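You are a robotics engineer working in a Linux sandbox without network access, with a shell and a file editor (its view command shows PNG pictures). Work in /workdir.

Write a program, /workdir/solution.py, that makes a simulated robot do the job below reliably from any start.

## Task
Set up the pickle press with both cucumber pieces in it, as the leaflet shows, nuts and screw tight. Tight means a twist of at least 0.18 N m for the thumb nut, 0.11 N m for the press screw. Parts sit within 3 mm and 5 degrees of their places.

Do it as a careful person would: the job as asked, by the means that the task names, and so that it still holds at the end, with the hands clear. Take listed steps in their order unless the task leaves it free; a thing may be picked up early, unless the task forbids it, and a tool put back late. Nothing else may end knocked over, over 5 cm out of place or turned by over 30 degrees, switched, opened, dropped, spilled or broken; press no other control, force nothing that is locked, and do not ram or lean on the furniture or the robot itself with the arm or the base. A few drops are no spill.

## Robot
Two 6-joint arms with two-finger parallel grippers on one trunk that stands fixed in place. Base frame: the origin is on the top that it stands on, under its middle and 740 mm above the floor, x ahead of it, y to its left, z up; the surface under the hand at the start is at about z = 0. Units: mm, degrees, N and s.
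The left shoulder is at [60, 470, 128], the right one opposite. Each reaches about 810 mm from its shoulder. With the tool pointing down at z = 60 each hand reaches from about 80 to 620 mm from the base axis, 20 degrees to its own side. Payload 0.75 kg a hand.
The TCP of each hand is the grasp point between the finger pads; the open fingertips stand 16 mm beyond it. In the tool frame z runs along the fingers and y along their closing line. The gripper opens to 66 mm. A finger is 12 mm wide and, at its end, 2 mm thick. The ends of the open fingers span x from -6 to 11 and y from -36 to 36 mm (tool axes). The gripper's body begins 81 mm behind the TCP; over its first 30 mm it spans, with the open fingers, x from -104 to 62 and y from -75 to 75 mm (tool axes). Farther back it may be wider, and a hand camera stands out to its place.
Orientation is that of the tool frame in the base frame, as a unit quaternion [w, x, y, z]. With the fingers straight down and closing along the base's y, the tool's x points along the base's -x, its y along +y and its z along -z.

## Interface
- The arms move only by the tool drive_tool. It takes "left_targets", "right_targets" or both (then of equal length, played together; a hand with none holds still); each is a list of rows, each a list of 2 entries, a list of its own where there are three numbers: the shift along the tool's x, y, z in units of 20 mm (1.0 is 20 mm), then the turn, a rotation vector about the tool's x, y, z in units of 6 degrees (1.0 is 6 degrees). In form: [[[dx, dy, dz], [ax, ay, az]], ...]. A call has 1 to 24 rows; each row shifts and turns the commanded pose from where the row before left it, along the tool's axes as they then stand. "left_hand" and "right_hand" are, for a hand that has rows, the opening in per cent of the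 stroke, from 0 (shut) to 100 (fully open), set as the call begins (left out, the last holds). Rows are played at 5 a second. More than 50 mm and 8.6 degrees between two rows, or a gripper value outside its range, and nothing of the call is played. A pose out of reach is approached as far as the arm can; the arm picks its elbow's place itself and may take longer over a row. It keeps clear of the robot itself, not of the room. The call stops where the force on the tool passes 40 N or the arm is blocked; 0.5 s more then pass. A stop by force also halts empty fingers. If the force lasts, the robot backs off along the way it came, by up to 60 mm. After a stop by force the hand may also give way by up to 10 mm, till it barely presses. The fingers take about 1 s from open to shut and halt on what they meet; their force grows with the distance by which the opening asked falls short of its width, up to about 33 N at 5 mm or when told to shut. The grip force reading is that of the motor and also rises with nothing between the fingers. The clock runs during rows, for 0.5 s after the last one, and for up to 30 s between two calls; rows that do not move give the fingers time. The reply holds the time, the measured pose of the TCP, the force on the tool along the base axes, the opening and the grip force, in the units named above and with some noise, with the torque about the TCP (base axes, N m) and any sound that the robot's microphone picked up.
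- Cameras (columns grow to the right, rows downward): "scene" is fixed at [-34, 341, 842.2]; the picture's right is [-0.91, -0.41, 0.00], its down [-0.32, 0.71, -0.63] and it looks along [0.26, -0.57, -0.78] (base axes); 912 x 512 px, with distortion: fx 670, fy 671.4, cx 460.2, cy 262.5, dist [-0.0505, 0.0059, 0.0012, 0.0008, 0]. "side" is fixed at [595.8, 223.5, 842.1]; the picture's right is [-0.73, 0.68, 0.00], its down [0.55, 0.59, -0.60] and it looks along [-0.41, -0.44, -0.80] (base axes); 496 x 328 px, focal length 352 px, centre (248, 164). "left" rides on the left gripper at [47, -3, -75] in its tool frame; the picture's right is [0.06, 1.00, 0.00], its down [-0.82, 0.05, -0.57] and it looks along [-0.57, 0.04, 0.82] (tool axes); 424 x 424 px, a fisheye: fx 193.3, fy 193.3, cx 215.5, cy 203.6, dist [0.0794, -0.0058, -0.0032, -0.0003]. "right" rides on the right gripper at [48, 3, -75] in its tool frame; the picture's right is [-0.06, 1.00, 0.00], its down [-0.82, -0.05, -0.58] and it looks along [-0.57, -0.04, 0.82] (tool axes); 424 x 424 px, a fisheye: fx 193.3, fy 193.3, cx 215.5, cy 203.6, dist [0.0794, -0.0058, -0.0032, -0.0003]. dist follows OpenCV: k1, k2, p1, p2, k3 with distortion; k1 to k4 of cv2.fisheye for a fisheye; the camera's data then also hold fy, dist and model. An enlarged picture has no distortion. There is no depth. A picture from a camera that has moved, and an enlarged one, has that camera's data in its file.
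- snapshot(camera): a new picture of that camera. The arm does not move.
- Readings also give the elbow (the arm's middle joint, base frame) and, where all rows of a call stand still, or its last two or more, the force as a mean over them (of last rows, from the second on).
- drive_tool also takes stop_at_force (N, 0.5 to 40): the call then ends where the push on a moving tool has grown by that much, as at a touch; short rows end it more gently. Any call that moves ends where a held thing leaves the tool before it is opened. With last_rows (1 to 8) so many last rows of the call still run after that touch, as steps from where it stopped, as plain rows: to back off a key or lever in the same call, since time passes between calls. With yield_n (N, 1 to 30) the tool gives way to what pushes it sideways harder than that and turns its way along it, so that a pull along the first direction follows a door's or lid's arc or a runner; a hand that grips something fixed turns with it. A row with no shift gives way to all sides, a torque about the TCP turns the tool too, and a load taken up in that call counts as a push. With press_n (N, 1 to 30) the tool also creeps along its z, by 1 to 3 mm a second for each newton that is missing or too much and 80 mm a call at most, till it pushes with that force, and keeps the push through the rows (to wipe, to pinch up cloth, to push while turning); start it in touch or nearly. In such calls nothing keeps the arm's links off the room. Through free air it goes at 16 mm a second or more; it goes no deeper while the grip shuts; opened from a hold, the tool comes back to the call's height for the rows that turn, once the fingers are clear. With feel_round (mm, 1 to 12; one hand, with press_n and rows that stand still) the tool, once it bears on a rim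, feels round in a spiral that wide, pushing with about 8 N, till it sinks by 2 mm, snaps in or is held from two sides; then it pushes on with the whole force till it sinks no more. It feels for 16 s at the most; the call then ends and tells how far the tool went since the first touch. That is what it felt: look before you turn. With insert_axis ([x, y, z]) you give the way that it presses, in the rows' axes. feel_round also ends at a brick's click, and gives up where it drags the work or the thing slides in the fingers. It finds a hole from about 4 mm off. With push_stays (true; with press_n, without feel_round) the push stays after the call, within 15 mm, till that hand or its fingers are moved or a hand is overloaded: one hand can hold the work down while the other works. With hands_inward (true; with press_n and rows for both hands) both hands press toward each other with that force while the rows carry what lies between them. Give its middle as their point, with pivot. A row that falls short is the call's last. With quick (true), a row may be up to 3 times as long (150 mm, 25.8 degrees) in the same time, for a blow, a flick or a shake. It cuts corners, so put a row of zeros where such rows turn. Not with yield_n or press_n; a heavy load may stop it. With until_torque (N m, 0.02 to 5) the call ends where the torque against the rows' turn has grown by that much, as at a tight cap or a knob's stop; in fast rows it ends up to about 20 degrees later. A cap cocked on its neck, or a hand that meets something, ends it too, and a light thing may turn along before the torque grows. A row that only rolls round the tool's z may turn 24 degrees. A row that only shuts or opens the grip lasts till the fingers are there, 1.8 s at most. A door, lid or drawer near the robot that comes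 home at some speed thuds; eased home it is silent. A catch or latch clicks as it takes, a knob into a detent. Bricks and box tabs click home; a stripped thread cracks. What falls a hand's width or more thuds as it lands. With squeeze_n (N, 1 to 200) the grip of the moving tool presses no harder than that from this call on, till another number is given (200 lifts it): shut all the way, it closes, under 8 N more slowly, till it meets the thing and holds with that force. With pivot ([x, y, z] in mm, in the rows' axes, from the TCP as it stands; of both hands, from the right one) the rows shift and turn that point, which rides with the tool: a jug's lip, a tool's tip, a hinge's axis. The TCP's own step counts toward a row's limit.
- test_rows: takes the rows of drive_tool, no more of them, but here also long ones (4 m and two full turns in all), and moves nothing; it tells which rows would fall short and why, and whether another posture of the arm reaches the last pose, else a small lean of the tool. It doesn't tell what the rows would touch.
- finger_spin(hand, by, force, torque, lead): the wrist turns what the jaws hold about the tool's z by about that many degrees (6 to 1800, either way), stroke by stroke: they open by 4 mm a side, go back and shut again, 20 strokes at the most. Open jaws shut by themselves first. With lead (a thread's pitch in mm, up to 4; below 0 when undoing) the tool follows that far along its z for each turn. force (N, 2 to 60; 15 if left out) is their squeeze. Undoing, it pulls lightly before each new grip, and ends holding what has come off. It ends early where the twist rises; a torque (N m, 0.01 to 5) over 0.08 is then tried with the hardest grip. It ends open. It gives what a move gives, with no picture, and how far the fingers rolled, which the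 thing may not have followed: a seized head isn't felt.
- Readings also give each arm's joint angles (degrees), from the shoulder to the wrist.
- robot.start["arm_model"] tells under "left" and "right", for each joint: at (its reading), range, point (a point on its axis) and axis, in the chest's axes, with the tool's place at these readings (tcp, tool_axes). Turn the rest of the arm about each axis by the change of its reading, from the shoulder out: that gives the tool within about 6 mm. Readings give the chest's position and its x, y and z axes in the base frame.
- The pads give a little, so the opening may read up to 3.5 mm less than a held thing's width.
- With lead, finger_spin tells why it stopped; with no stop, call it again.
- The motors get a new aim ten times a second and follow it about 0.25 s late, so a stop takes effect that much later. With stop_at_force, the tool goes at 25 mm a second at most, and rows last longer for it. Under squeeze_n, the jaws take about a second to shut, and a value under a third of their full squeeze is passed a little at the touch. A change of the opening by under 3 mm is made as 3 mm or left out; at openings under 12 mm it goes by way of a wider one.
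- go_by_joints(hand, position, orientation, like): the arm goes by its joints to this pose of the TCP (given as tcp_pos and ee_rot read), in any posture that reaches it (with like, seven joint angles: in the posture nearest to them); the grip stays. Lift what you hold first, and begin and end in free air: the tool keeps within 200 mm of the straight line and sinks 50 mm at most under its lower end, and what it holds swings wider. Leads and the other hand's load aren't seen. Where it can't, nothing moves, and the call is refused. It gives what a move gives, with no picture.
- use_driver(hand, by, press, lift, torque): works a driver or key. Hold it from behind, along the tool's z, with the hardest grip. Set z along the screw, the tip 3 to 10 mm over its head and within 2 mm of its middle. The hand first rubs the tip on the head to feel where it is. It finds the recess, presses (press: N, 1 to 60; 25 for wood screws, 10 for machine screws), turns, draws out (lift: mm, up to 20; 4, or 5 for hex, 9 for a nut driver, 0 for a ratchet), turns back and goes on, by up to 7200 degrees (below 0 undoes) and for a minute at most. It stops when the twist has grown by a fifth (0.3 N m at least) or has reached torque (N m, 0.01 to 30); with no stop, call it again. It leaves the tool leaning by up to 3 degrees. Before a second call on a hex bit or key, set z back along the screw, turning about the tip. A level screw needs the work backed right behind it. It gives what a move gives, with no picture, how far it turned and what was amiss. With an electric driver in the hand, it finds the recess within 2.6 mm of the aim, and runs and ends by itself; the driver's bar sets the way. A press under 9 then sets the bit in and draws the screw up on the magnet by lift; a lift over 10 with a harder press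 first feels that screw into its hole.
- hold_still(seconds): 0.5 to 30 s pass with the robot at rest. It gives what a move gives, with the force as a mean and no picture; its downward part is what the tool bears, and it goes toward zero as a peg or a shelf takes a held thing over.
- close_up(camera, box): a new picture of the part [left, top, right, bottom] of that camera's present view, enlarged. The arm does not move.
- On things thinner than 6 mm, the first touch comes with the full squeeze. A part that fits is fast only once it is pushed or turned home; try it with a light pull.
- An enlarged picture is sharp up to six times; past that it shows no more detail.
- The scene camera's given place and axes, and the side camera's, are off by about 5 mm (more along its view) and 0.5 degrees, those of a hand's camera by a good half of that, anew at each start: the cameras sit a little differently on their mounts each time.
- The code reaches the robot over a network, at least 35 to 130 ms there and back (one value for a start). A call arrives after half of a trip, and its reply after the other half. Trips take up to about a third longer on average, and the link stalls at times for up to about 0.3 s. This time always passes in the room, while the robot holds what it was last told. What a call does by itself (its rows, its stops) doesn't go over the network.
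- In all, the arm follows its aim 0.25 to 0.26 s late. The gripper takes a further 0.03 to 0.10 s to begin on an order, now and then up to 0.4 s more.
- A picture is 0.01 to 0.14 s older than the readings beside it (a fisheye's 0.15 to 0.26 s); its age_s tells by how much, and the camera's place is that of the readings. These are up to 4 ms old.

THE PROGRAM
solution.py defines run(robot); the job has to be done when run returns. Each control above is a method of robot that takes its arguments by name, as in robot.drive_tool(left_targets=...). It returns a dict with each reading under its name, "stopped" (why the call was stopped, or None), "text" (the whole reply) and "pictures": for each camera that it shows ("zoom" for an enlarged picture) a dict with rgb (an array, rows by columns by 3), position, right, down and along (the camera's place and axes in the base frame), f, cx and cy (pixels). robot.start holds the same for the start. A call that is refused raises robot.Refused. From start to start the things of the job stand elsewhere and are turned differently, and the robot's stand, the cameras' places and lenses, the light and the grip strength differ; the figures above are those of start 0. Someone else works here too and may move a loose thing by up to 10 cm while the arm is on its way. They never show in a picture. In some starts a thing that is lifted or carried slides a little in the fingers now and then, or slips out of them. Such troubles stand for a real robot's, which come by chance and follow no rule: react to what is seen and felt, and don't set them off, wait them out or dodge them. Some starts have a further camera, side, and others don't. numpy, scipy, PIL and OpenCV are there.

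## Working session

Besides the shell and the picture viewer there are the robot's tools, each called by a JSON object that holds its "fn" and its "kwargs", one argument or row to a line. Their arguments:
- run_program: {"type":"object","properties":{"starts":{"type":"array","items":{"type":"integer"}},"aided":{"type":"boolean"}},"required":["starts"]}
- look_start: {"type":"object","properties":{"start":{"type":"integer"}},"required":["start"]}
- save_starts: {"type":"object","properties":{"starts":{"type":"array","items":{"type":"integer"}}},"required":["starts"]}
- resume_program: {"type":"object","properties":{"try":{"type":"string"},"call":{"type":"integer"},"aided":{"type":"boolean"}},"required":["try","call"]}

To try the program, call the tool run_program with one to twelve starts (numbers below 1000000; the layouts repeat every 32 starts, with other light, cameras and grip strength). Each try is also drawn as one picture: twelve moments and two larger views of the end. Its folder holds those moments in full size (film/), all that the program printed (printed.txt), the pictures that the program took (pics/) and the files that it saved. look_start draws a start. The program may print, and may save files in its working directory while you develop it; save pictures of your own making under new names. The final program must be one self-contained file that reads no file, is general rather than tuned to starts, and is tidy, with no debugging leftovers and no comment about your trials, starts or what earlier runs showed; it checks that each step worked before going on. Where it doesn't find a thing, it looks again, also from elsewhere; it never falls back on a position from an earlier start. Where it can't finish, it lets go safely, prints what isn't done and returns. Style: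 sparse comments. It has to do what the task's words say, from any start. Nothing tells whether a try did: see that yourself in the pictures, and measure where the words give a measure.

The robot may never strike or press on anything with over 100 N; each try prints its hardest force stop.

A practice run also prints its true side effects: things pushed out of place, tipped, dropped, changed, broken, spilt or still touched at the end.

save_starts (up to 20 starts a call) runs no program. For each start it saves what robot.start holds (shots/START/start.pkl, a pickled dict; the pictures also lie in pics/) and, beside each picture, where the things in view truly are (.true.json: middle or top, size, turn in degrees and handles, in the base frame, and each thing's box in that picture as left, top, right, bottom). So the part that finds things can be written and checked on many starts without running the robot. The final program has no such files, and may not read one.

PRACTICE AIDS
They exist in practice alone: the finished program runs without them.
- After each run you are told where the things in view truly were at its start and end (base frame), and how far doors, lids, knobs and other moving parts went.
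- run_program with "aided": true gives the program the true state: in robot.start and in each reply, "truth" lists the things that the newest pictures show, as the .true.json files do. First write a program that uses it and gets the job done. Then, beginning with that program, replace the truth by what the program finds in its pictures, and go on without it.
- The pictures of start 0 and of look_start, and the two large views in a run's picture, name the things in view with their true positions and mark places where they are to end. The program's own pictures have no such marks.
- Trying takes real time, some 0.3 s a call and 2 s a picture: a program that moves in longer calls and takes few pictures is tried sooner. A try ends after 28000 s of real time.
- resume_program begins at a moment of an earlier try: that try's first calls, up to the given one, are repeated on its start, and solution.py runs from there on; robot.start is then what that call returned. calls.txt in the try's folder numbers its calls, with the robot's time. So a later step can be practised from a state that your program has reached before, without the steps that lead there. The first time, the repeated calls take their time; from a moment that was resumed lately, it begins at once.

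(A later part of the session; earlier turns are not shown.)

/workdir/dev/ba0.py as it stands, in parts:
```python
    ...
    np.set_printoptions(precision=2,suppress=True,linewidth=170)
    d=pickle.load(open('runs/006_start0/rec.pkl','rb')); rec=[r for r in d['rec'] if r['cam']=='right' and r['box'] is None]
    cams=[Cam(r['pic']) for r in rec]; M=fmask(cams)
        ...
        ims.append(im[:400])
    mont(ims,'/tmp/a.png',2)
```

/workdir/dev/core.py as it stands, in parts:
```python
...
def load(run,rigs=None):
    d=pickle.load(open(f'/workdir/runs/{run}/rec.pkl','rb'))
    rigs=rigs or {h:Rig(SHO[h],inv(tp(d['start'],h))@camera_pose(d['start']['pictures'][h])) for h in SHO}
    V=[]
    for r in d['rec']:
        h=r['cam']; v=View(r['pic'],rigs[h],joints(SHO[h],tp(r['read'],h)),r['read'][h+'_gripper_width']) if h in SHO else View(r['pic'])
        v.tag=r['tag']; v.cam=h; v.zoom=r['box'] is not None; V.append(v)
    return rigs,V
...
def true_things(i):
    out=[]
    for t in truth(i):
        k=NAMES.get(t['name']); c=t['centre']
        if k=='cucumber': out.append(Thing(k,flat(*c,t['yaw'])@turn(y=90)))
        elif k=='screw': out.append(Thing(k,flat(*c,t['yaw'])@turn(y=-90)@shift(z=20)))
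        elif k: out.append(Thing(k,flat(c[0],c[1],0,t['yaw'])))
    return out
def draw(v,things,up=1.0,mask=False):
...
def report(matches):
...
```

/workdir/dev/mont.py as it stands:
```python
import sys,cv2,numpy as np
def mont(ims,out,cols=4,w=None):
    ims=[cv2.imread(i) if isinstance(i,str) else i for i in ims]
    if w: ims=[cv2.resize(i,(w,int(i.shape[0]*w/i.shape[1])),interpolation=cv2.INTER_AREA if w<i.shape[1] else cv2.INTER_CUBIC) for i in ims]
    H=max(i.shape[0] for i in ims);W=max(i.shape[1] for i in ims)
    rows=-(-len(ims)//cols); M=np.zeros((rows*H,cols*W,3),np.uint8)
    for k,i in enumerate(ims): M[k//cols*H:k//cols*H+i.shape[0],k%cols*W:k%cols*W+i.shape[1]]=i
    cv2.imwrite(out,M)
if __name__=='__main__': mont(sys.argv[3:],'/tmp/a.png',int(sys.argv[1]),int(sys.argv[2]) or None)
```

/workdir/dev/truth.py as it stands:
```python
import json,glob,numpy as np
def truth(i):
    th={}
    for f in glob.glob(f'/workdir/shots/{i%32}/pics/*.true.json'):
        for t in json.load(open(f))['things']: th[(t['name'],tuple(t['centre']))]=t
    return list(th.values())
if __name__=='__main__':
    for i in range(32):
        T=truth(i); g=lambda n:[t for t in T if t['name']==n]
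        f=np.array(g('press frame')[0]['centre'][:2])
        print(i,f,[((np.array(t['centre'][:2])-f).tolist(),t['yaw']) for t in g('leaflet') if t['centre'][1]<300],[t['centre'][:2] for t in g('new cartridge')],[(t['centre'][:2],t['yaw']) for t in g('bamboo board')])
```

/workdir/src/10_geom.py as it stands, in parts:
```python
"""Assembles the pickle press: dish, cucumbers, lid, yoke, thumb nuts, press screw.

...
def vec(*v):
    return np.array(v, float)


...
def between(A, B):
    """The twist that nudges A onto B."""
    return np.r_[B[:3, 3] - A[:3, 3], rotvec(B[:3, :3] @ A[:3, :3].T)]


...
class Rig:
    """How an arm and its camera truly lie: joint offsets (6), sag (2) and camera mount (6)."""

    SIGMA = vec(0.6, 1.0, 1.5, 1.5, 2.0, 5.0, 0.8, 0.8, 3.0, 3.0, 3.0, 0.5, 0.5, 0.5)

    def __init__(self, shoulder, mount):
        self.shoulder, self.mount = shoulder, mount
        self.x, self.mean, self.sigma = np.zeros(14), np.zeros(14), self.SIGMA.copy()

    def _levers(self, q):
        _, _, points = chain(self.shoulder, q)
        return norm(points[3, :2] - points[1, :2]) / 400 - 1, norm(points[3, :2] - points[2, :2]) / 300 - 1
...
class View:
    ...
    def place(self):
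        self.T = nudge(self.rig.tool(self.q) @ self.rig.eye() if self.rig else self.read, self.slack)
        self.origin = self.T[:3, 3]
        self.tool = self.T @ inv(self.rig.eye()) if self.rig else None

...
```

```bash
cd /workdir; sed -i 's/SIGMA = vec(0.6, 1.0, 1.5, 1.5, 2.0, 5.0,/SIGMA = vec(1.5, 1.0, 1.5, 4.0, 2.5, 3.0,/' src/10_geom.py; cat > /tmp/m.py <<'E'
exec(open('dev/core.py').read())
rigs,V=load('006_start0'); V=[v for v in V if v.rig and not v.zoom]
_,V2=load('009_start0',rigs)
th=true_things(0); use=[t for t in th if t.kind in('frame','yoke','lid','stand','nut','dish','cucumber')]; T0=[t.T for t in use]
for t in use: t.sigma=np.full(6,.01)
V2r=[v for v in V2 if v.cam=='right']
fit(V,use,[30,20,12,7],calibrate=True)
for t in use: t.sigma=RESTING if t.kind!='cucumber' else vec(5,5,5,5,5,5)
[t for t in use if t.kind=='frame'][0].sigma=np.full(6,.01)
for v in V2: v.place()
M=fit(V+V2r,use,[5,3,2,2],th,slack=vec(.2,.2,.2,.06,.06,.06),calibrate=True)
print(rigs['right'].x,rigs['right'].mount[:3,3]); print(' '.join(f'{t.kind[:3]}{between(T,t.T)[[0,1,5]].round(1)}{t.support:.2f}' for t,T in zip(use,T0)))
print(np.array([v.slack for v in V2r]))
report([m for m in M if m['view'].zoom])
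pickle.dump((rigs['right'].x,[(t.kind,t.T) for t in th],[(v.tag,v.T) for v in V2r if v.zoom]),open('/tmp/cal0.pkl','wb'))
ims=[draw(v,th,1.0) for v in V2r if v.zoom]
_,V3=load('007_start0',rigs)
ims+=[draw(v,[],1,True) for v in V3 if v.tag in('g100',) ]
mont(ims,'/tmp/a.png',3)
E
python3 /tmp/m.py
```

```text
[-0.19  0.56 -0.25  0.02  0.46 -3.74 -0.15 -1.08  0.68 -0.96 -2.58  0.29  0.01 -0.1 ] [ 47.     3.09 -75.14]
dis[-0.5 -0.9 -0.3]0.64 cuc[-1.2  1.6  0. ]0.91 cuc[-0.   1.7 -0.6]0.88 lid[-0.6 -0.8 -0. ]0.95 yok[-1.4  0.2 -0.3]0.96 nut[-1.7  0.5  1.7]0.74 nut[-1.5  0.4  2.2]0.70 sta[-1.2  0.1 -0.2]1.00 fra[0. 0. 0.]0.91
[[ 0.26 -0.01 -0.01 -0.04 -0.08 -0.01]
 [ 0.   -0.03 -0.01 -0.01 -0.    0.01]
 [ 0.02  0.02 -0.   -0.04  0.01 -0.05]
 [-0.1   0.26  0.01  0.03 -0.07 -0.05]
 [ 0.16  0.05  0.09  0.01 -0.02 -0.03]
 [ 0.17 -0.03 -0.15 -0.02 -0.04  0.03]
 [ 0.02 -0.03  0.03 -0.   -0.01  0.01]
 [ 0.06 -0.01  0.02 -0.   -0.02 -0.  ]
 [ 0.03 -0.02  0.03 -0.   -0.01  0.01]
 [ 0.19 -0.02  0.09 -0.01 -0.05  0.02]
 [-0.   -0.04 -0.02 -0.01  0.03 -0.04]
 [ 0.02 -0.31 -0.02 -0.07 -0.   -0.01]
 [ 0.01 -0.03  0.05 -0.01 -0.02  0.  ]
 [ 0.04 -0.14 -0.07 -0.03 -0.01 -0.  ]]
frame 0 122/124 out 0.16 mad 0.11
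frame 3 18/18 out -0.04 mad 0.30
frame 4 15/16 out 0.11 mad 0.47
nut 0 24/24 out 0.44 mad 0.22
nut 1 16/16 out 0.04 mad 0.04
stand 0 17/17 out 0.00 mad 0.02
stand 1 2/2 out 0.18 mad 0.01
yoke 0 71/75 out -0.00 mad 0.09
yoke 1 16/16 out 0.38 mad 0.26
yoke 2 20/20 out 0.95 mad 0.31
yoke 4 16/16 out 0.01 mad 0.11
```

View /tmp/a.png

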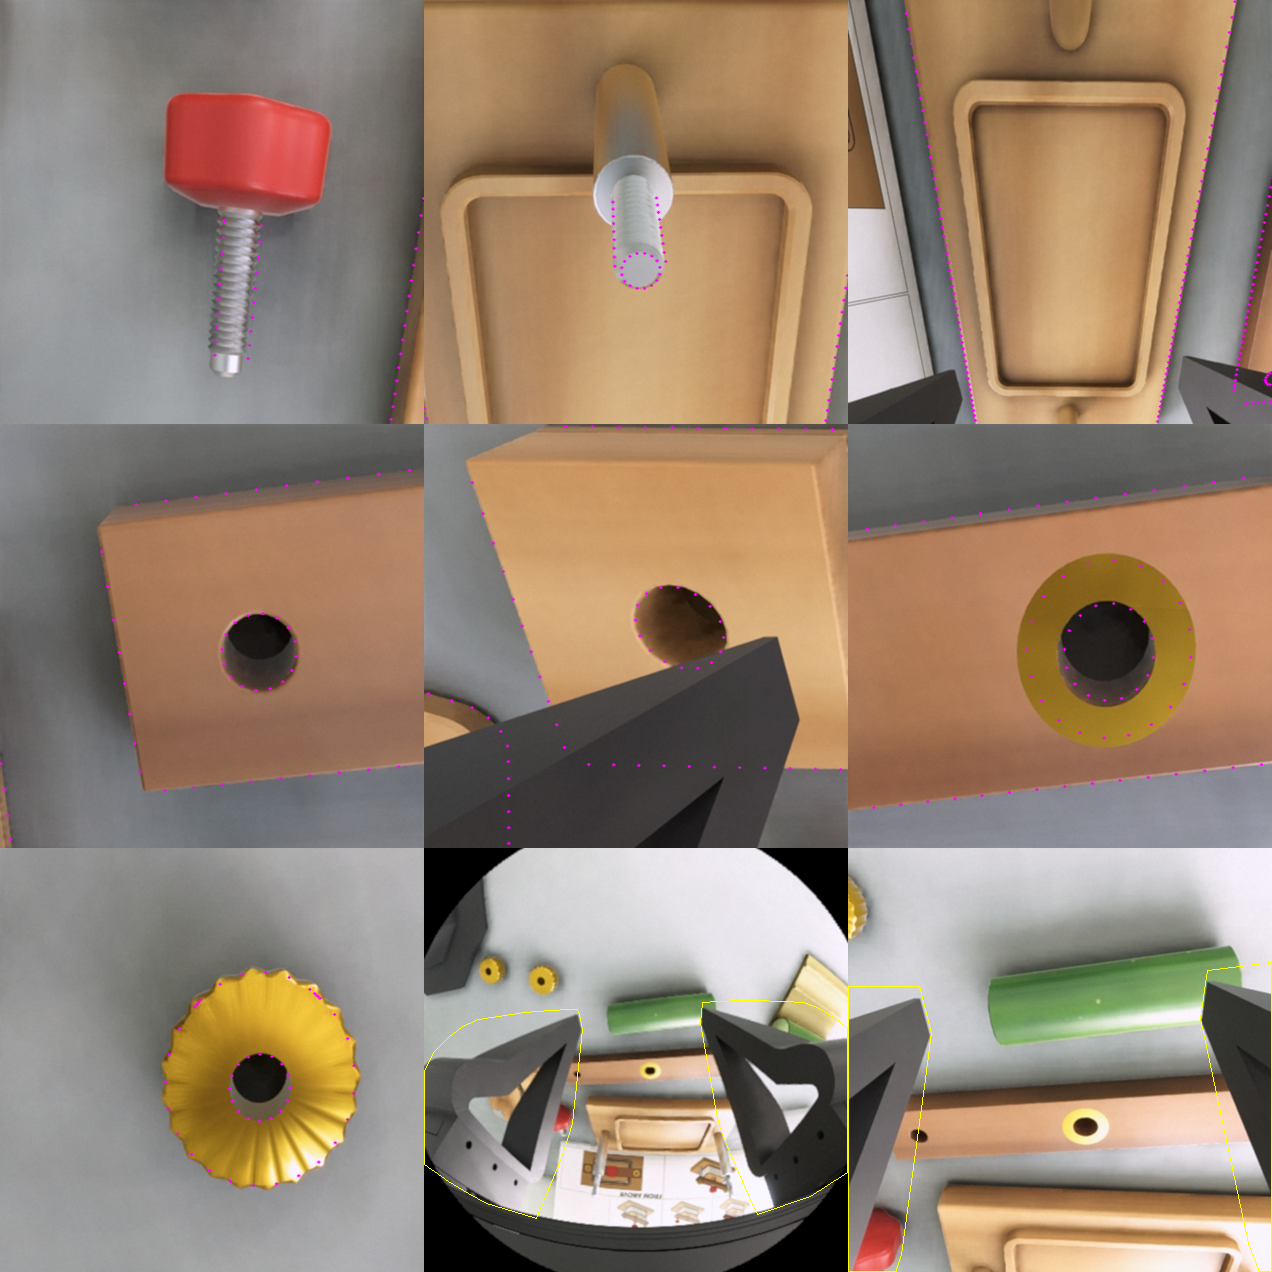

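```bash
cd /workdir && ls && cat src/10_geom.py
```

```text
dev
pics
runs
shots
solution.py
src
start0
"""Assembles the pickle press: dish, cucumbers, lid, yoke, thumb nuts, press screw.

Poses are 4 x 4 matrices in the base frame; lengths are in mm, angles in degrees.
"""
import itertools

import cv2
import numpy as np
from scipy.spatial.transform import Rotation

norm = np.linalg.norm


class Failed(Exception):
    """A step cannot be carried on."""


class Lost(Exception):
    """The part is no longer, or not properly, in the fingers."""


# ---------------------------------------------------------------- geometry

def vec(*v):
    return np.array(v, float)


def unit(v):
    return v / (norm(v, axis=-1, keepdims=True) + 1e-12)


def pose(p=(0, 0, 0), R=None):
    T = np.eye(4)
    T[:3, 3] = p
    if R is not None:
        T[:3, :3] = R
    return T


def shift(x=0, y=0, z=0):
    return pose((x, y, z))


def turn(x=0, y=0, z=0):
    return pose(R=cv2.Rodrigues(np.radians(vec(x, y, z)))[0])


def inv(T):
    return pose(-T[:3, :3].T @ T[:3, 3], T[:3, :3].T)


def apply(T, P):
    return np.asarray(P, float) @ T[:3, :3].T + T[:3, 3]


def rotvec(R):
    return np.degrees(Rotation.from_matrix(R[:3, :3]).as_rotvec())


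def nudge(T, twist):
    """T moved by twist[:3] and turned about its own origin by twist[3:], both in base axes."""
    return pose(T[:3, 3] + twist[:3], (turn(*twist[3:]) @ T)[:3, :3])


def between(A, B):
    """The twist that nudges A onto B."""
    return np.r_[B[:3, 3] - A[:3, 3], rotvec(B[:3, :3] @ A[:3, :3].T)]


def angle(a, b):
    return np.degrees(np.arctan2(norm(np.cross(a, b)), np.dot(a, b)))


def heading(v):
    return np.degrees(np.arctan2(v[1], v[0]))


def tilt(T):
    return angle(T[:3, 2], (0, 0, 1))


def flat(x, y, z, yaw):
    return shift(x, y, z) @ turn(z=yaw)


def apart(A, B):
    return norm(A[:2, 3] - B[:2, 3])


DOWN = turn(y=180)

# ---------------------------------------------------------------- arm kinematics

UPPER, CRANK, FORE, HAND = 300.0, 60.0, 300.0, 199.7
Q_LOW = vec(-170, -100, 22, -170, 8, -168)
Q_HIGH = vec(170, 68, 165, 170, 122, 168)


def chain(shoulder, q):
    """Tool pose, and the axis of each joint with a point on it."""
    A = pose(shoulder) @ turn(z=q[0])
    E = A @ turn(y=q[1]) @ shift(CRANK, 0, UPPER) @ turn(y=q[2])
    W = E @ shift(z=FORE) @ turn(z=q[3]) @ turn(y=q[4])
    T = W @ turn(z=q[5]) @ shift(z=HAND)
    axes = np.array([A[:3, 2], A[:3, 1], A[:3, 1], E[:3, 2], W[:3, 1], W[:3, 2]])
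    points = np.array([shoulder, shoulder, E[:3, 3], W[:3, 3], W[:3, 3], W[:3, 3]])
    return T, axes, points


def joints(shoulder, T):
    """Joint angles for a tool pose, elbow up; out of reach the elbow comes out straight."""
    w = T[:3, 3] - HAND * T[:3, 2] - shoulder
    r, upper, crank = norm(w[:2]), np.hypot(UPPER, CRANK), np.arctan2(CRANK, UPPER)
    bend = np.arccos(np.clip((w @ w - upper ** 2 - FORE ** 2) / (2 * upper * FORE), -1, 1))
    lean = np.arctan2(r, w[2]) - np.arctan2(FORE * np.sin(bend), upper + FORE * np.cos(bend))
    q = np.degrees([np.arctan2(w[1], w[0]), lean - crank, bend + crank])
    M = (turn(z=q[0]) @ turn(y=q[1] + q[2]))[:3, :3].T @ T[:3, :3]
    wrist = np.arctan2(M[1, 2], M[0, 2]), np.arccos(np.clip(M[2, 2], -1, 1)), np.arctan2(M[2, 1], -M[2, 0])
    return np.r_[q, np.degrees(wrist)]


class Rig:
    """How an arm and its camera truly lie: joint offsets (6), sag (2) and camera mount (6)."""

    SIGMA = vec(1.5, 1.0, 1.5, 4.0, 2.5, 3.0, 0.8, 0.8, 3.0, 3.0, 3.0, 0.5, 0.5, 0.5)

    def __init__(self, shoulder, mount):
        self.shoulder, self.mount = shoulder, mount
        self.x, self.mean, self.sigma = np.zeros(14), np.zeros(14), self.SIGMA.copy()

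    def _levers(self, q):
        _, _, points = chain(self.shoulder, q)
        return norm(points[3, :2] - points[1, :2]) / 400 - 1, norm(points[3, :2] - points[2, :2]) / 300 - 1

    def _offsets(self, q):
        d = self.x[:6].copy()
        d[1:3] += self.x[6:8] * self._levers(q)
        return d

    def tool(self, q):
        return chain(self.shoulder, q + self._offsets(q))[0]

    def solve(self, T):
        q = joints(self.shoulder, T)
        return q - self._offsets(q)

    def eye(self):
        """The camera in the tool frame; its mount error turns about the TCP."""
        return pose(self.x[8:11]) @ turn(*self.x[11:]) @ self.mount

    def jacobian(self, q):
        """The camera's twist for each of the 14 figures."""
        T, axes, points = chain(self.shoulder, q + self._offsets(q))
        c, R = (T @ self.eye())[:3, 3], T[:3, :3].T
        J = np.hstack([np.radians(np.cross(axes, c - points)), axes])
        sag = J[1:3] * vec(*self._levers(q))[:, None]
        return np.vstack([J, sag, np.hstack([R, 0 * R]), np.hstack([np.radians(np.cross(R, c - T[:3, 3])), R])]).T


# ---------------------------------------------------------------- cameras

def camera_pose(picture):
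    u, _, vt = np.linalg.svd(np.stack([picture["right"], picture["down"], picture["along"]], 1))
    return pose(picture["position"], u @ vt)


def sample(image, uv):
    grid = uv.reshape(len(uv), -1, 2).astype(np.float32)
    out = cv2.remap(image, grid[..., 0], grid[..., 1], cv2.INTER_LINEAR, borderMode=cv2.BORDER_REPLICATE)
    return out.reshape(uv.shape[:-1] + image.shape[2:])


class View:
    """One picture and where it was taken from."""

    def __init__(self, picture, rig=None, q=None, width=0.0, gain=None):
        self.f = vec(picture["f"], picture.get("fy", picture["f"]))
        self.c = vec(picture["cx"], picture["cy"]) - 0.5
        self.model, self.k = picture.get("model"), picture.get("dist")
        self.rig, self.q, self.width, self.read = rig, q, width, camera_pose(picture)
        self.slack = np.zeros(6)
        rgb = np.asarray(picture["rgb"], np.float32)
        self.gain = self._white(rgb) if gain is None else gain
        self.rgb = rgb * self.gain
        self.size = vec(rgb.shape[1], rgb.shape[0])
        self.place()

    @staticmethod
    def _white(rgb):
        px = rgb[::3, ::3].reshape(-1, 3)
        top = px.max(1)
        grey = px[(top > 70) & (top < 235) & (np.ptp(px, axis=1) < 0.22 * top)]
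        if len(grey) < 200:
            return np.ones(3, np.float32)
        return np.median(grey.mean(1, keepdims=True) / grey, axis=0).astype(np.float32)

    def place(self):
        self.T = nudge(self.rig.tool(self.q) @ self.rig.eye() if self.rig else self.read, self.slack)
        self.origin = self.T[:3, 3]
        self.tool = self.T @ inv(self.rig.eye()) if self.rig else None

    def project(self, P):
        x, y, z = np.moveaxis((np.asarray(P, float) - self.origin) @ self.T[:3, :3], -1, 0)
        k = self.k
        if self.model == "fisheye":
            r = np.hypot(x, y) + 1e-9
            t = np.arctan2(r, z)
            s = np.minimum(t * t, 2.0)
            g = t * (1 + s * (k[0] + s * (k[1] + s * (k[2] + s * k[3])))) / r
            u, v = x * g, y * g
        else:
            z = np.maximum(z, 1e-3)
            u, v = x / z, y / z
            if k is not None:
                s = np.minimum(u * u + v * v, 2.0)
                g = 1 + s * (k[0] + s * (k[1] + s * k[4]))
                u, v = (u * g + 2 * k[2] * u * v + k[3] * (s + 2 * u * u),
                        v * g + 2 * k[3] * u * v + k[2] * (s + 2 * v * v))
        return np.stack([u, v], -1) * self.f + self.c

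    def inside(self, uv, margin=2):
        ok = ((uv > margin) & (uv < self.size - 1 - margin)).all(-1)
        if self.model == "fisheye":
            ok &= norm(uv - self.c, axis=-1) < 1.12 * self.f[0] - margin
        return ok

    def finger_mask(self, grow=3):
        """True where the fingers or the gripper's rail fill the picture."""
        mask = np.zeros(self.rgb.shape[:2], np.uint8)
        if self.rig:
            for piece in gripper_pieces(self.width):
                uv = np.clip(self.project(apply(self.tool, piece)), -2e4, 2e4)
                cv2.fillConvexPoly(mask, cv2.convexHull(np.round(uv).astype(np.int32)), 1)
            size = 2 * int(grow * max(1, self.f[0] / 300)) + 1
            mask = cv2.dilate(mask, np.ones((size, size), np.uint8))
        return mask
```

```bash
cd /workdir && cat src/20_parts.py src/30_fit.py
```

```text
# ---------------------------------------------------------------- the parts

BASE_TOP, SEAT_TOP, SHOULDER_Z, STUD_TOP, POST_X = 18.0, 24.0, 92.0, 124.0, 90.0
DISH_L, DISH_W, DISH_H, DISH_WALL, DISH_FLOOR = 130.0, 85.0, 50.0, 3.0, 3.0
CUCUMBER_R, LID_H, YOKE_H, NUT_H, STAND_H = 15.0, 30.0, 16.0, 16.0, 22.0
KNOB_HALF, SCREW_TIP = 10.0, -50.0

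# Solids are upright prisms: length, width, corner radius, bottom, top, x of the middle, wall.
SOLIDS = {
    "frame": [(224, 130, 2, 0, BASE_TOP, 0, 0), (144, 99, 12, BASE_TOP, SEAT_TOP, 0, 5.5)]
    + [(16, 16, 8, BASE_TOP, SHOULDER_Z, x, 0) for x in (-POST_X, POST_X)]
    + [(8, 8, 4, SHOULDER_Z, STUD_TOP, x, 0) for x in (-POST_X, POST_X)],
    "dish": [(DISH_L, DISH_W, 10, 0, DISH_H, 0, DISH_WALL), (DISH_L, DISH_W, 10, 0, DISH_FLOOR, 0, 0)],
    "cucumber": [(30, 30, 15, -50, 50, 0, 0)],
    "lid": [(118, 73, 8, 0, 8, 0, 0), (28, 28, 14, 8, LID_H, 0, 0)],
    "yoke": [(216, 34, 1, 0, YOKE_H, 0, 0)],
    "nut": [(28, 28, 14, 0, NUT_H, 0, 0)],
    "screw": [(41, 41, 20.5, -KNOB_HALF, KNOB_HALF, 0, 0), (10, 10, 5, SCREW_TIP, -KNOB_HALF, 0, 0)],
    "stand": [(48, 48, 1, 0, STAND_H, 0, 0)],
    "board": [(100, 112, 1, 0, 9, 0, 0)],
}


def prism_distance(P, solid):
    length, width, r, bottom, top, x, wall = solid
    a, b = np.abs(P[..., 0] - x) - length / 2 + r, np.abs(P[..., 1]) - width / 2 + r
    side = np.hypot(np.maximum(a, 0), np.maximum(b, 0)) + np.minimum(np.maximum(a, b), 0) - r
    if wall:
        side = np.abs(side + wall / 2) - wall / 2
    up = np.maximum(bottom - P[..., 2], P[..., 2] - top)
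    return np.hypot(np.maximum(side, 0), np.maximum(up, 0)) + np.minimum(np.maximum(side, up), 0)


def rim_points(length, width, r, step=4.0):
    """Points round a rounded rectangle, with their outward normals."""
    points, normals = [], []
    for k in range(4):
        a, b = (length / 2, width / 2) if k % 2 == 0 else (width / 2, length / 2)
        n, m = int(2 * (b - r) / step), (int(np.clip(r / 2, 4, 7)) if r > 2.5 else 0)
        arc = (np.arange(m) + 0.5) * np.pi / 2 / max(m, 1)
        out = np.column_stack([np.cos(arc), np.sin(arc), 0 * arc])
        side = np.column_stack([np.full(n, a), ((np.arange(n) + 0.5) / max(n, 1) * 2 - 1) * (b - r), np.zeros(n)])
        R = turn(z=90 * k)
        points.append(apply(R, np.vstack([side, vec(a - r, b - r, 0) + r * out])))
        normals.append(apply(R, np.vstack([np.tile(vec(1, 0, 0), (n, 1)), out])))
    return np.vstack(points), np.vstack(normals)


# An edge is (points, tangents, outward directions, look); the look says what changes across it.

def loop(length, width, r, z, look, x=0.0):
    P, N = rim_points(length, width, r)
    return P + (x, 0, z), np.cross((0, 0, 1), N), N, look


def ring(r, z, look, x=0.0):
    return loop(2 * r, 2 * r, r, z, look, x)


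def outline(eye, length, width, r, bottom, top, look):
    P, T, N, _ = loop(length, width, r, 0, look)
    near = ((eye - P) * N).sum(1) > 0
    if eye[2] < bottom:
        near = ~near
    P[:, 2] = np.where(near, bottom, top)
    return P, T, N, look


def near_arc(eye, r, z, outward, look):
    P, T, N, _ = ring(r, z, look)
    keep = (unit(eye - P) * N).sum(1) > 0.15
    return P[keep], T[keep], np.tile(vec(0, 0, outward), (keep.sum(), 1)), look


def flanks(eye, r, bottom, top, look, x=0.0):
    d = eye[:2] - (x, 0)
    z = np.linspace(bottom, top, max(3, int((top - bottom) / 3)) if norm(d) > 1.3 * r else 0)
    a = np.arctan2(d[1], d[0]) + np.arccos(min(1, r / (norm(d) + 1e-9))) * np.repeat([1, -1], len(z))
    N = np.column_stack([np.cos(a), np.sin(a), 0 * a])
    return r * N + np.column_stack([0 * a + x, 0 * a, np.tile(z, 2)]), np.tile(vec(0, 0, 1), (len(a), 1)), N, look


def edges_of(kind, eye):
    if kind == "frame":
        studs = [e for x in (-POST_X, POST_X)
                 for e in (flanks(eye, 4, SHOULDER_Z + 3, STUD_TOP - 2, "steel", x), ring(3, STUD_TOP, "steel", x))]
        return [outline(eye, 224, 130, 1, 0, BASE_TOP, "wood")] + studs
    if kind == "dish":
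        return [loop(DISH_L - 3, DISH_W - 3, 8.5, DISH_H - 1.5, "bead")]
    if kind == "cucumber":
        return [flanks(eye, CUCUMBER_R, -48, 48, "green")] + [
            near_arc(eye, CUCUMBER_R, 50 * s, s, "green") for s in (-1, 1)]
    if kind == "lid":
        return [outline(eye, 118, 73, 8, 0, 8, "wood"), ring(10.5, LID_H, "disc")]
    if kind == "yoke":
        return [outline(eye, 216, 34, 1, 0, YOKE_H, "wood"), ring(6, YOKE_H, "hole"), ring(11, YOKE_H, "insert")] + [
            ring(4.8, YOKE_H, "hole", x) for x in (-POST_X, POST_X)]
    if kind == "nut":
        return [outline(eye, 27, 27, 13.5, 0.5, NUT_H - 0.5, "brass"), flanks(eye, 13.5, 2, NUT_H - 2, "brass"),
                ring(4.3, NUT_H, "bore")]
    if kind == "screw":
        return [flanks(eye, 5, SCREW_TIP + 6, -KNOB_HALF - 2, "steel")]
    if kind == "stand":
        return [outline(eye, 48, 48, 1, 0, STAND_H, "wood"), ring(6.5, STAND_H, "hole")]
    return [outline(eye, 100, 112, 1, 0, 8, "brass")]


# Weights of red, green and blue that give a value which rises outward across the edge.
LOOKS = {
    "wood": (-1, 0, 1), "hole": (1, 0, 0), "bore": (0.5, 0.5, -0.7), "disc": (1, 0, -1), "insert": (0, -0.6, 1),
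    "green": (1, -1, 0), "red": (-1, 1, 0), "brass": (-0.5, -0.5, 1), "dark": (0.4, 0.3, 0.3), "bead": (1, 0, -0.6),
}

RESTING = vec(30, 30, 0.3, 0.15, 0.15, 20)


class Thing:
    def __init__(self, kind, T, solids=None):
        self.kind, self.T, self.solids = kind, T, solids or SOLIDS[kind]
        self.sigma, self.support, self.seen = RESTING, 0.0, 0

    @property
    def p(self):
        return self.T[:3, 3]

    def distance(self, P):
        Q = apply(inv(self.T), P)
        return np.min([prism_distance(Q, s) for s in self.solids], axis=0)

    def edges(self, origin):
        return edges_of(self.kind, apply(inv(self.T), origin))


# The finger's cross-section along the tool's z: z, x from, x to, y from, y to (y from the pad).
FINGER = np.array([(16, -1, 11, 0, 2), (-30, -28, 30, 1, 22), (-45, -28, 30, 2, 24), (-72, -20, 20, 2, 24)], float)


def finger_points(width, side, step=6.0):
    z = np.linspace(FINGER[-1, 0], FINGER[0, 0], int(88 / step) + 1)
    x0, x1, y0, y1 = (np.interp(z, FINGER[::-1, 0], FINGER[::-1, k]) for k in (1, 2, 3, 4))
    return np.vstack([np.column_stack([x0 + (x1 - x0) * a, side * (width / 2 + y), z])
                      for a in np.linspace(0, 1, 5) for y in (y0, y1)])


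def gripper_pieces(width):
    return [finger_points(width, s) for s in (-1, 1)]


# ---------------------------------------------------------------- fitting outlines to pictures

def hidden(P, origin, thing, others):
    """Which points lie behind something, seen from origin."""
    d = origin - P
    steps = np.minimum(np.geomspace(2.5, 160, 26)[None, :], norm(d, axis=1)[:, None])
    Q = P[:, None] + unit(d)[:, None] * steps[..., None]
    out = thing.distance(Q).min(1) < -1.0
    for other in others:
        if other is not thing and other.distance(P).min() < 160:
            out |= other.distance(Q).min(1) < 0.5
    return out


def strength(profile, look, step, width):
    """How much the colours along each search line look like the wanted edge, place by place."""
    lag = max(1, int(round(1 / step)))
    rise = np.roll(profile, -lag, 1) - np.roll(profile, lag, 1)
    if look == "steel":
        return norm(rise, axis=2) * 0.6
    rise = rise @ np.float32(LOOKS[look])
    if look == "bead":
        half, at = np.round(np.maximum(width, 2) / 2 / step).astype(int)[:, None], np.arange(rise.shape[1])
        inner, outer = (np.take_along_axis(rise, (at + s * half) % len(at), 1) for s in (-1, 1))
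        return 1.5 * np.sqrt(np.maximum(-inner, 0) * np.maximum(outer, 0))
    return rise


def match_edges(view, thing, reach, others, mask):
    """Finds the thing's edges within reach (mm) of where its pose puts them."""
    groups = [g for g in thing.edges(view.origin) if len(g[0])]
    local, tangent, outward = (np.vstack([g[k] for g in groups]) for k in range(3))
    group = np.concatenate([np.full(len(g[0]), k) for k, g in enumerate(groups)])
    P, R = apply(thing.T, local), thing.T[:3, :3]
    uv = view.project(P)
    keep = view.inside(uv)
    if keep.any():
        keep[keep] = (sample(mask, uv[keep][:, None])[:, 0] == 0) & ~hidden(P[keep], view.origin, thing, others)
    if keep.sum() < 4:
        return None
    local, P, uv, group = local[keep], P[keep], uv[keep], group[keep]
    along = (view.project(P + 0.1 * tangent[keep] @ R.T) - uv) * 10
    normal = unit(along[:, ::-1] * (1, -1))
    normal *= np.sign(((view.project(P + 0.1 * outward[keep] @ R.T) - uv) * normal).sum(1))[:, None]
    across = unit(np.cross(P - view.origin, tangent[keep] @ R.T))
    scale = norm(view.project(P + 0.1 * across) - uv, axis=1) * 10
    span = float(np.clip(reach * np.median(scale), 1.5, 70))
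    step = 0.5 if span < 10 else 1.0
    pad = 2 + (1.6 * scale.max() if thing.kind == "dish" else 0)
    s = np.arange(-int((span + pad) / step), int((span + pad) / step) + 1) * step
    lines = uv[:, None] + s[None, :, None] * normal[:, None]
    profile = sum(sample(view.rgb, lines + k * unit(along)[:, None]) for k in (-1, 0, 1)) / 3
    score = np.zeros(lines.shape[:2], np.float32)
    for k, g in enumerate(groups):
        if (group == k).any():
            score[group == k] = strength(profile[group == k], g[3], step, 3 * scale[group == k])
    peak = (score >= np.roll(score, 1, 1)) & (score > np.roll(score, -1, 1)) & (np.abs(s) <= span)
    peak &= view.inside(lines) & (sample(mask, lines) == 0)
    best = np.clip((score * peak * (1 - 0.5 * (s / span) ** 2)).argmax(1), 1, len(s) - 2)
    a, b, c = (score[np.arange(len(best)), best + k] for k in (-1, 0, 1))
    offset = s[best] + step * np.clip((a - c) / (2 * (a - 2 * b + c) - 1e-6), -0.5, 0.5)
    found = (b > 11) & peak[np.arange(len(best)), best]
    return dict(view=view, thing=thing, local=local, target=uv + offset[:, None] * normal, normal=normal,
                found=found, scale=scale, span=span, group=group)


def misses(m):
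    return ((m["view"].project(apply(m["thing"].T, m["local"])) - m["target"]) * m["normal"]).sum(1)


def fit(views, things, reaches, others=(), slack=None, calibrate=False):
    """Moves the things (and, if asked, the cameras) until their edges lie on those of the pictures."""
    rigs = list({id(v.rig): v.rig for v in views if v.rig}.values()) if calibrate else []
    loose = list(views) if slack is not None else []
    at, size = {}, 0
    for item in list(things) + loose + rigs:
        at[id(item)] = slice(size, size + (14 if isinstance(item, Rig) else 6))
        size = at[id(item)].stop
    begin = [t.T for t in things]
    sigma = np.concatenate([t.sigma for t in things] + [slack if v.rig else vec(5, 5, 5, 0.5, 0.5, 0.5) for v in loose]
                           + [r.sigma for r in rigs])
    masks = [v.finger_mask() if things[0].kind != "fingers" else np.zeros(v.rgb.shape[:2], np.uint8) for v in views]
    matches = []
    for reach in reaches:
        matches = [match_edges(v, t, reach, others, mask) for v, mask in zip(views, masks) for t in things]
        matches = [m for m in matches if m]
        for narrow in (2, 3.5, 5):
            drift = np.concatenate([between(T, t.T) for T, t in zip(begin, things)] + [v.slack for v in loose]
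                                   + [r.x - r.mean for r in rigs])
            H, g = np.diag(sigma ** -2.0), drift / sigma ** 2
            by_rig = {id(v): v.rig.jacobian(v.q) for v in views if v.rig and calibrate}
            for m in matches:
                view, thing = m["view"], m["thing"]
                P = apply(thing.T, m["local"])
                uv, r = view.project(P), misses(m)
                pull = np.column_stack([((view.project(P + 0.05 * e) - uv) * m["normal"]).sum(1) * 20 for e in np.eye(3)])
                J = np.zeros((len(P), size))
                J[:, at[id(thing)]] = np.hstack([pull, np.radians(np.cross(P - thing.p, pull))])
                by_view = -np.hstack([pull, np.radians(np.cross(P - view.origin, pull))])
                if loose:
                    J[:, at[id(view)]] = by_view
                if id(view) in by_rig:
                    J[:, at[id(view.rig)]] = by_view @ by_rig[id(view)]
                noise = np.hypot(0.9, 0.3 * m["scale"])
                w = m["found"] / (1 + (r / np.maximum(m["span"] / narrow, 0.6 * noise)) ** 2) ** 2 / noise ** 2
                H += J.T @ (J * w[:, None])
                g += J.T @ (w * r)
            move = -np.linalg.solve(H, g)
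            for t in things:
                t.T = nudge(t.T, move[at[id(t)]])
            for r in rigs:
                r.x = r.x + move[at[id(r)]]
            for v in loose:
                v.slack = v.slack + move[at[id(v)]]
            for v in views:
                v.place()
    spread = np.sqrt(np.diag(np.linalg.inv(H))) if reaches else None
    for t in things:
        good = [m["found"] & (np.abs(misses(m)) < np.hypot(1.0, 0.8 * m["scale"])) for m in matches if m["thing"] is t]
        t.seen = int(sum(g.sum() for g in good))
        t.support = t.seen / max(1, sum(len(g) for g in good))
        t.spread = spread[at[id(t)]]
    return matches
```

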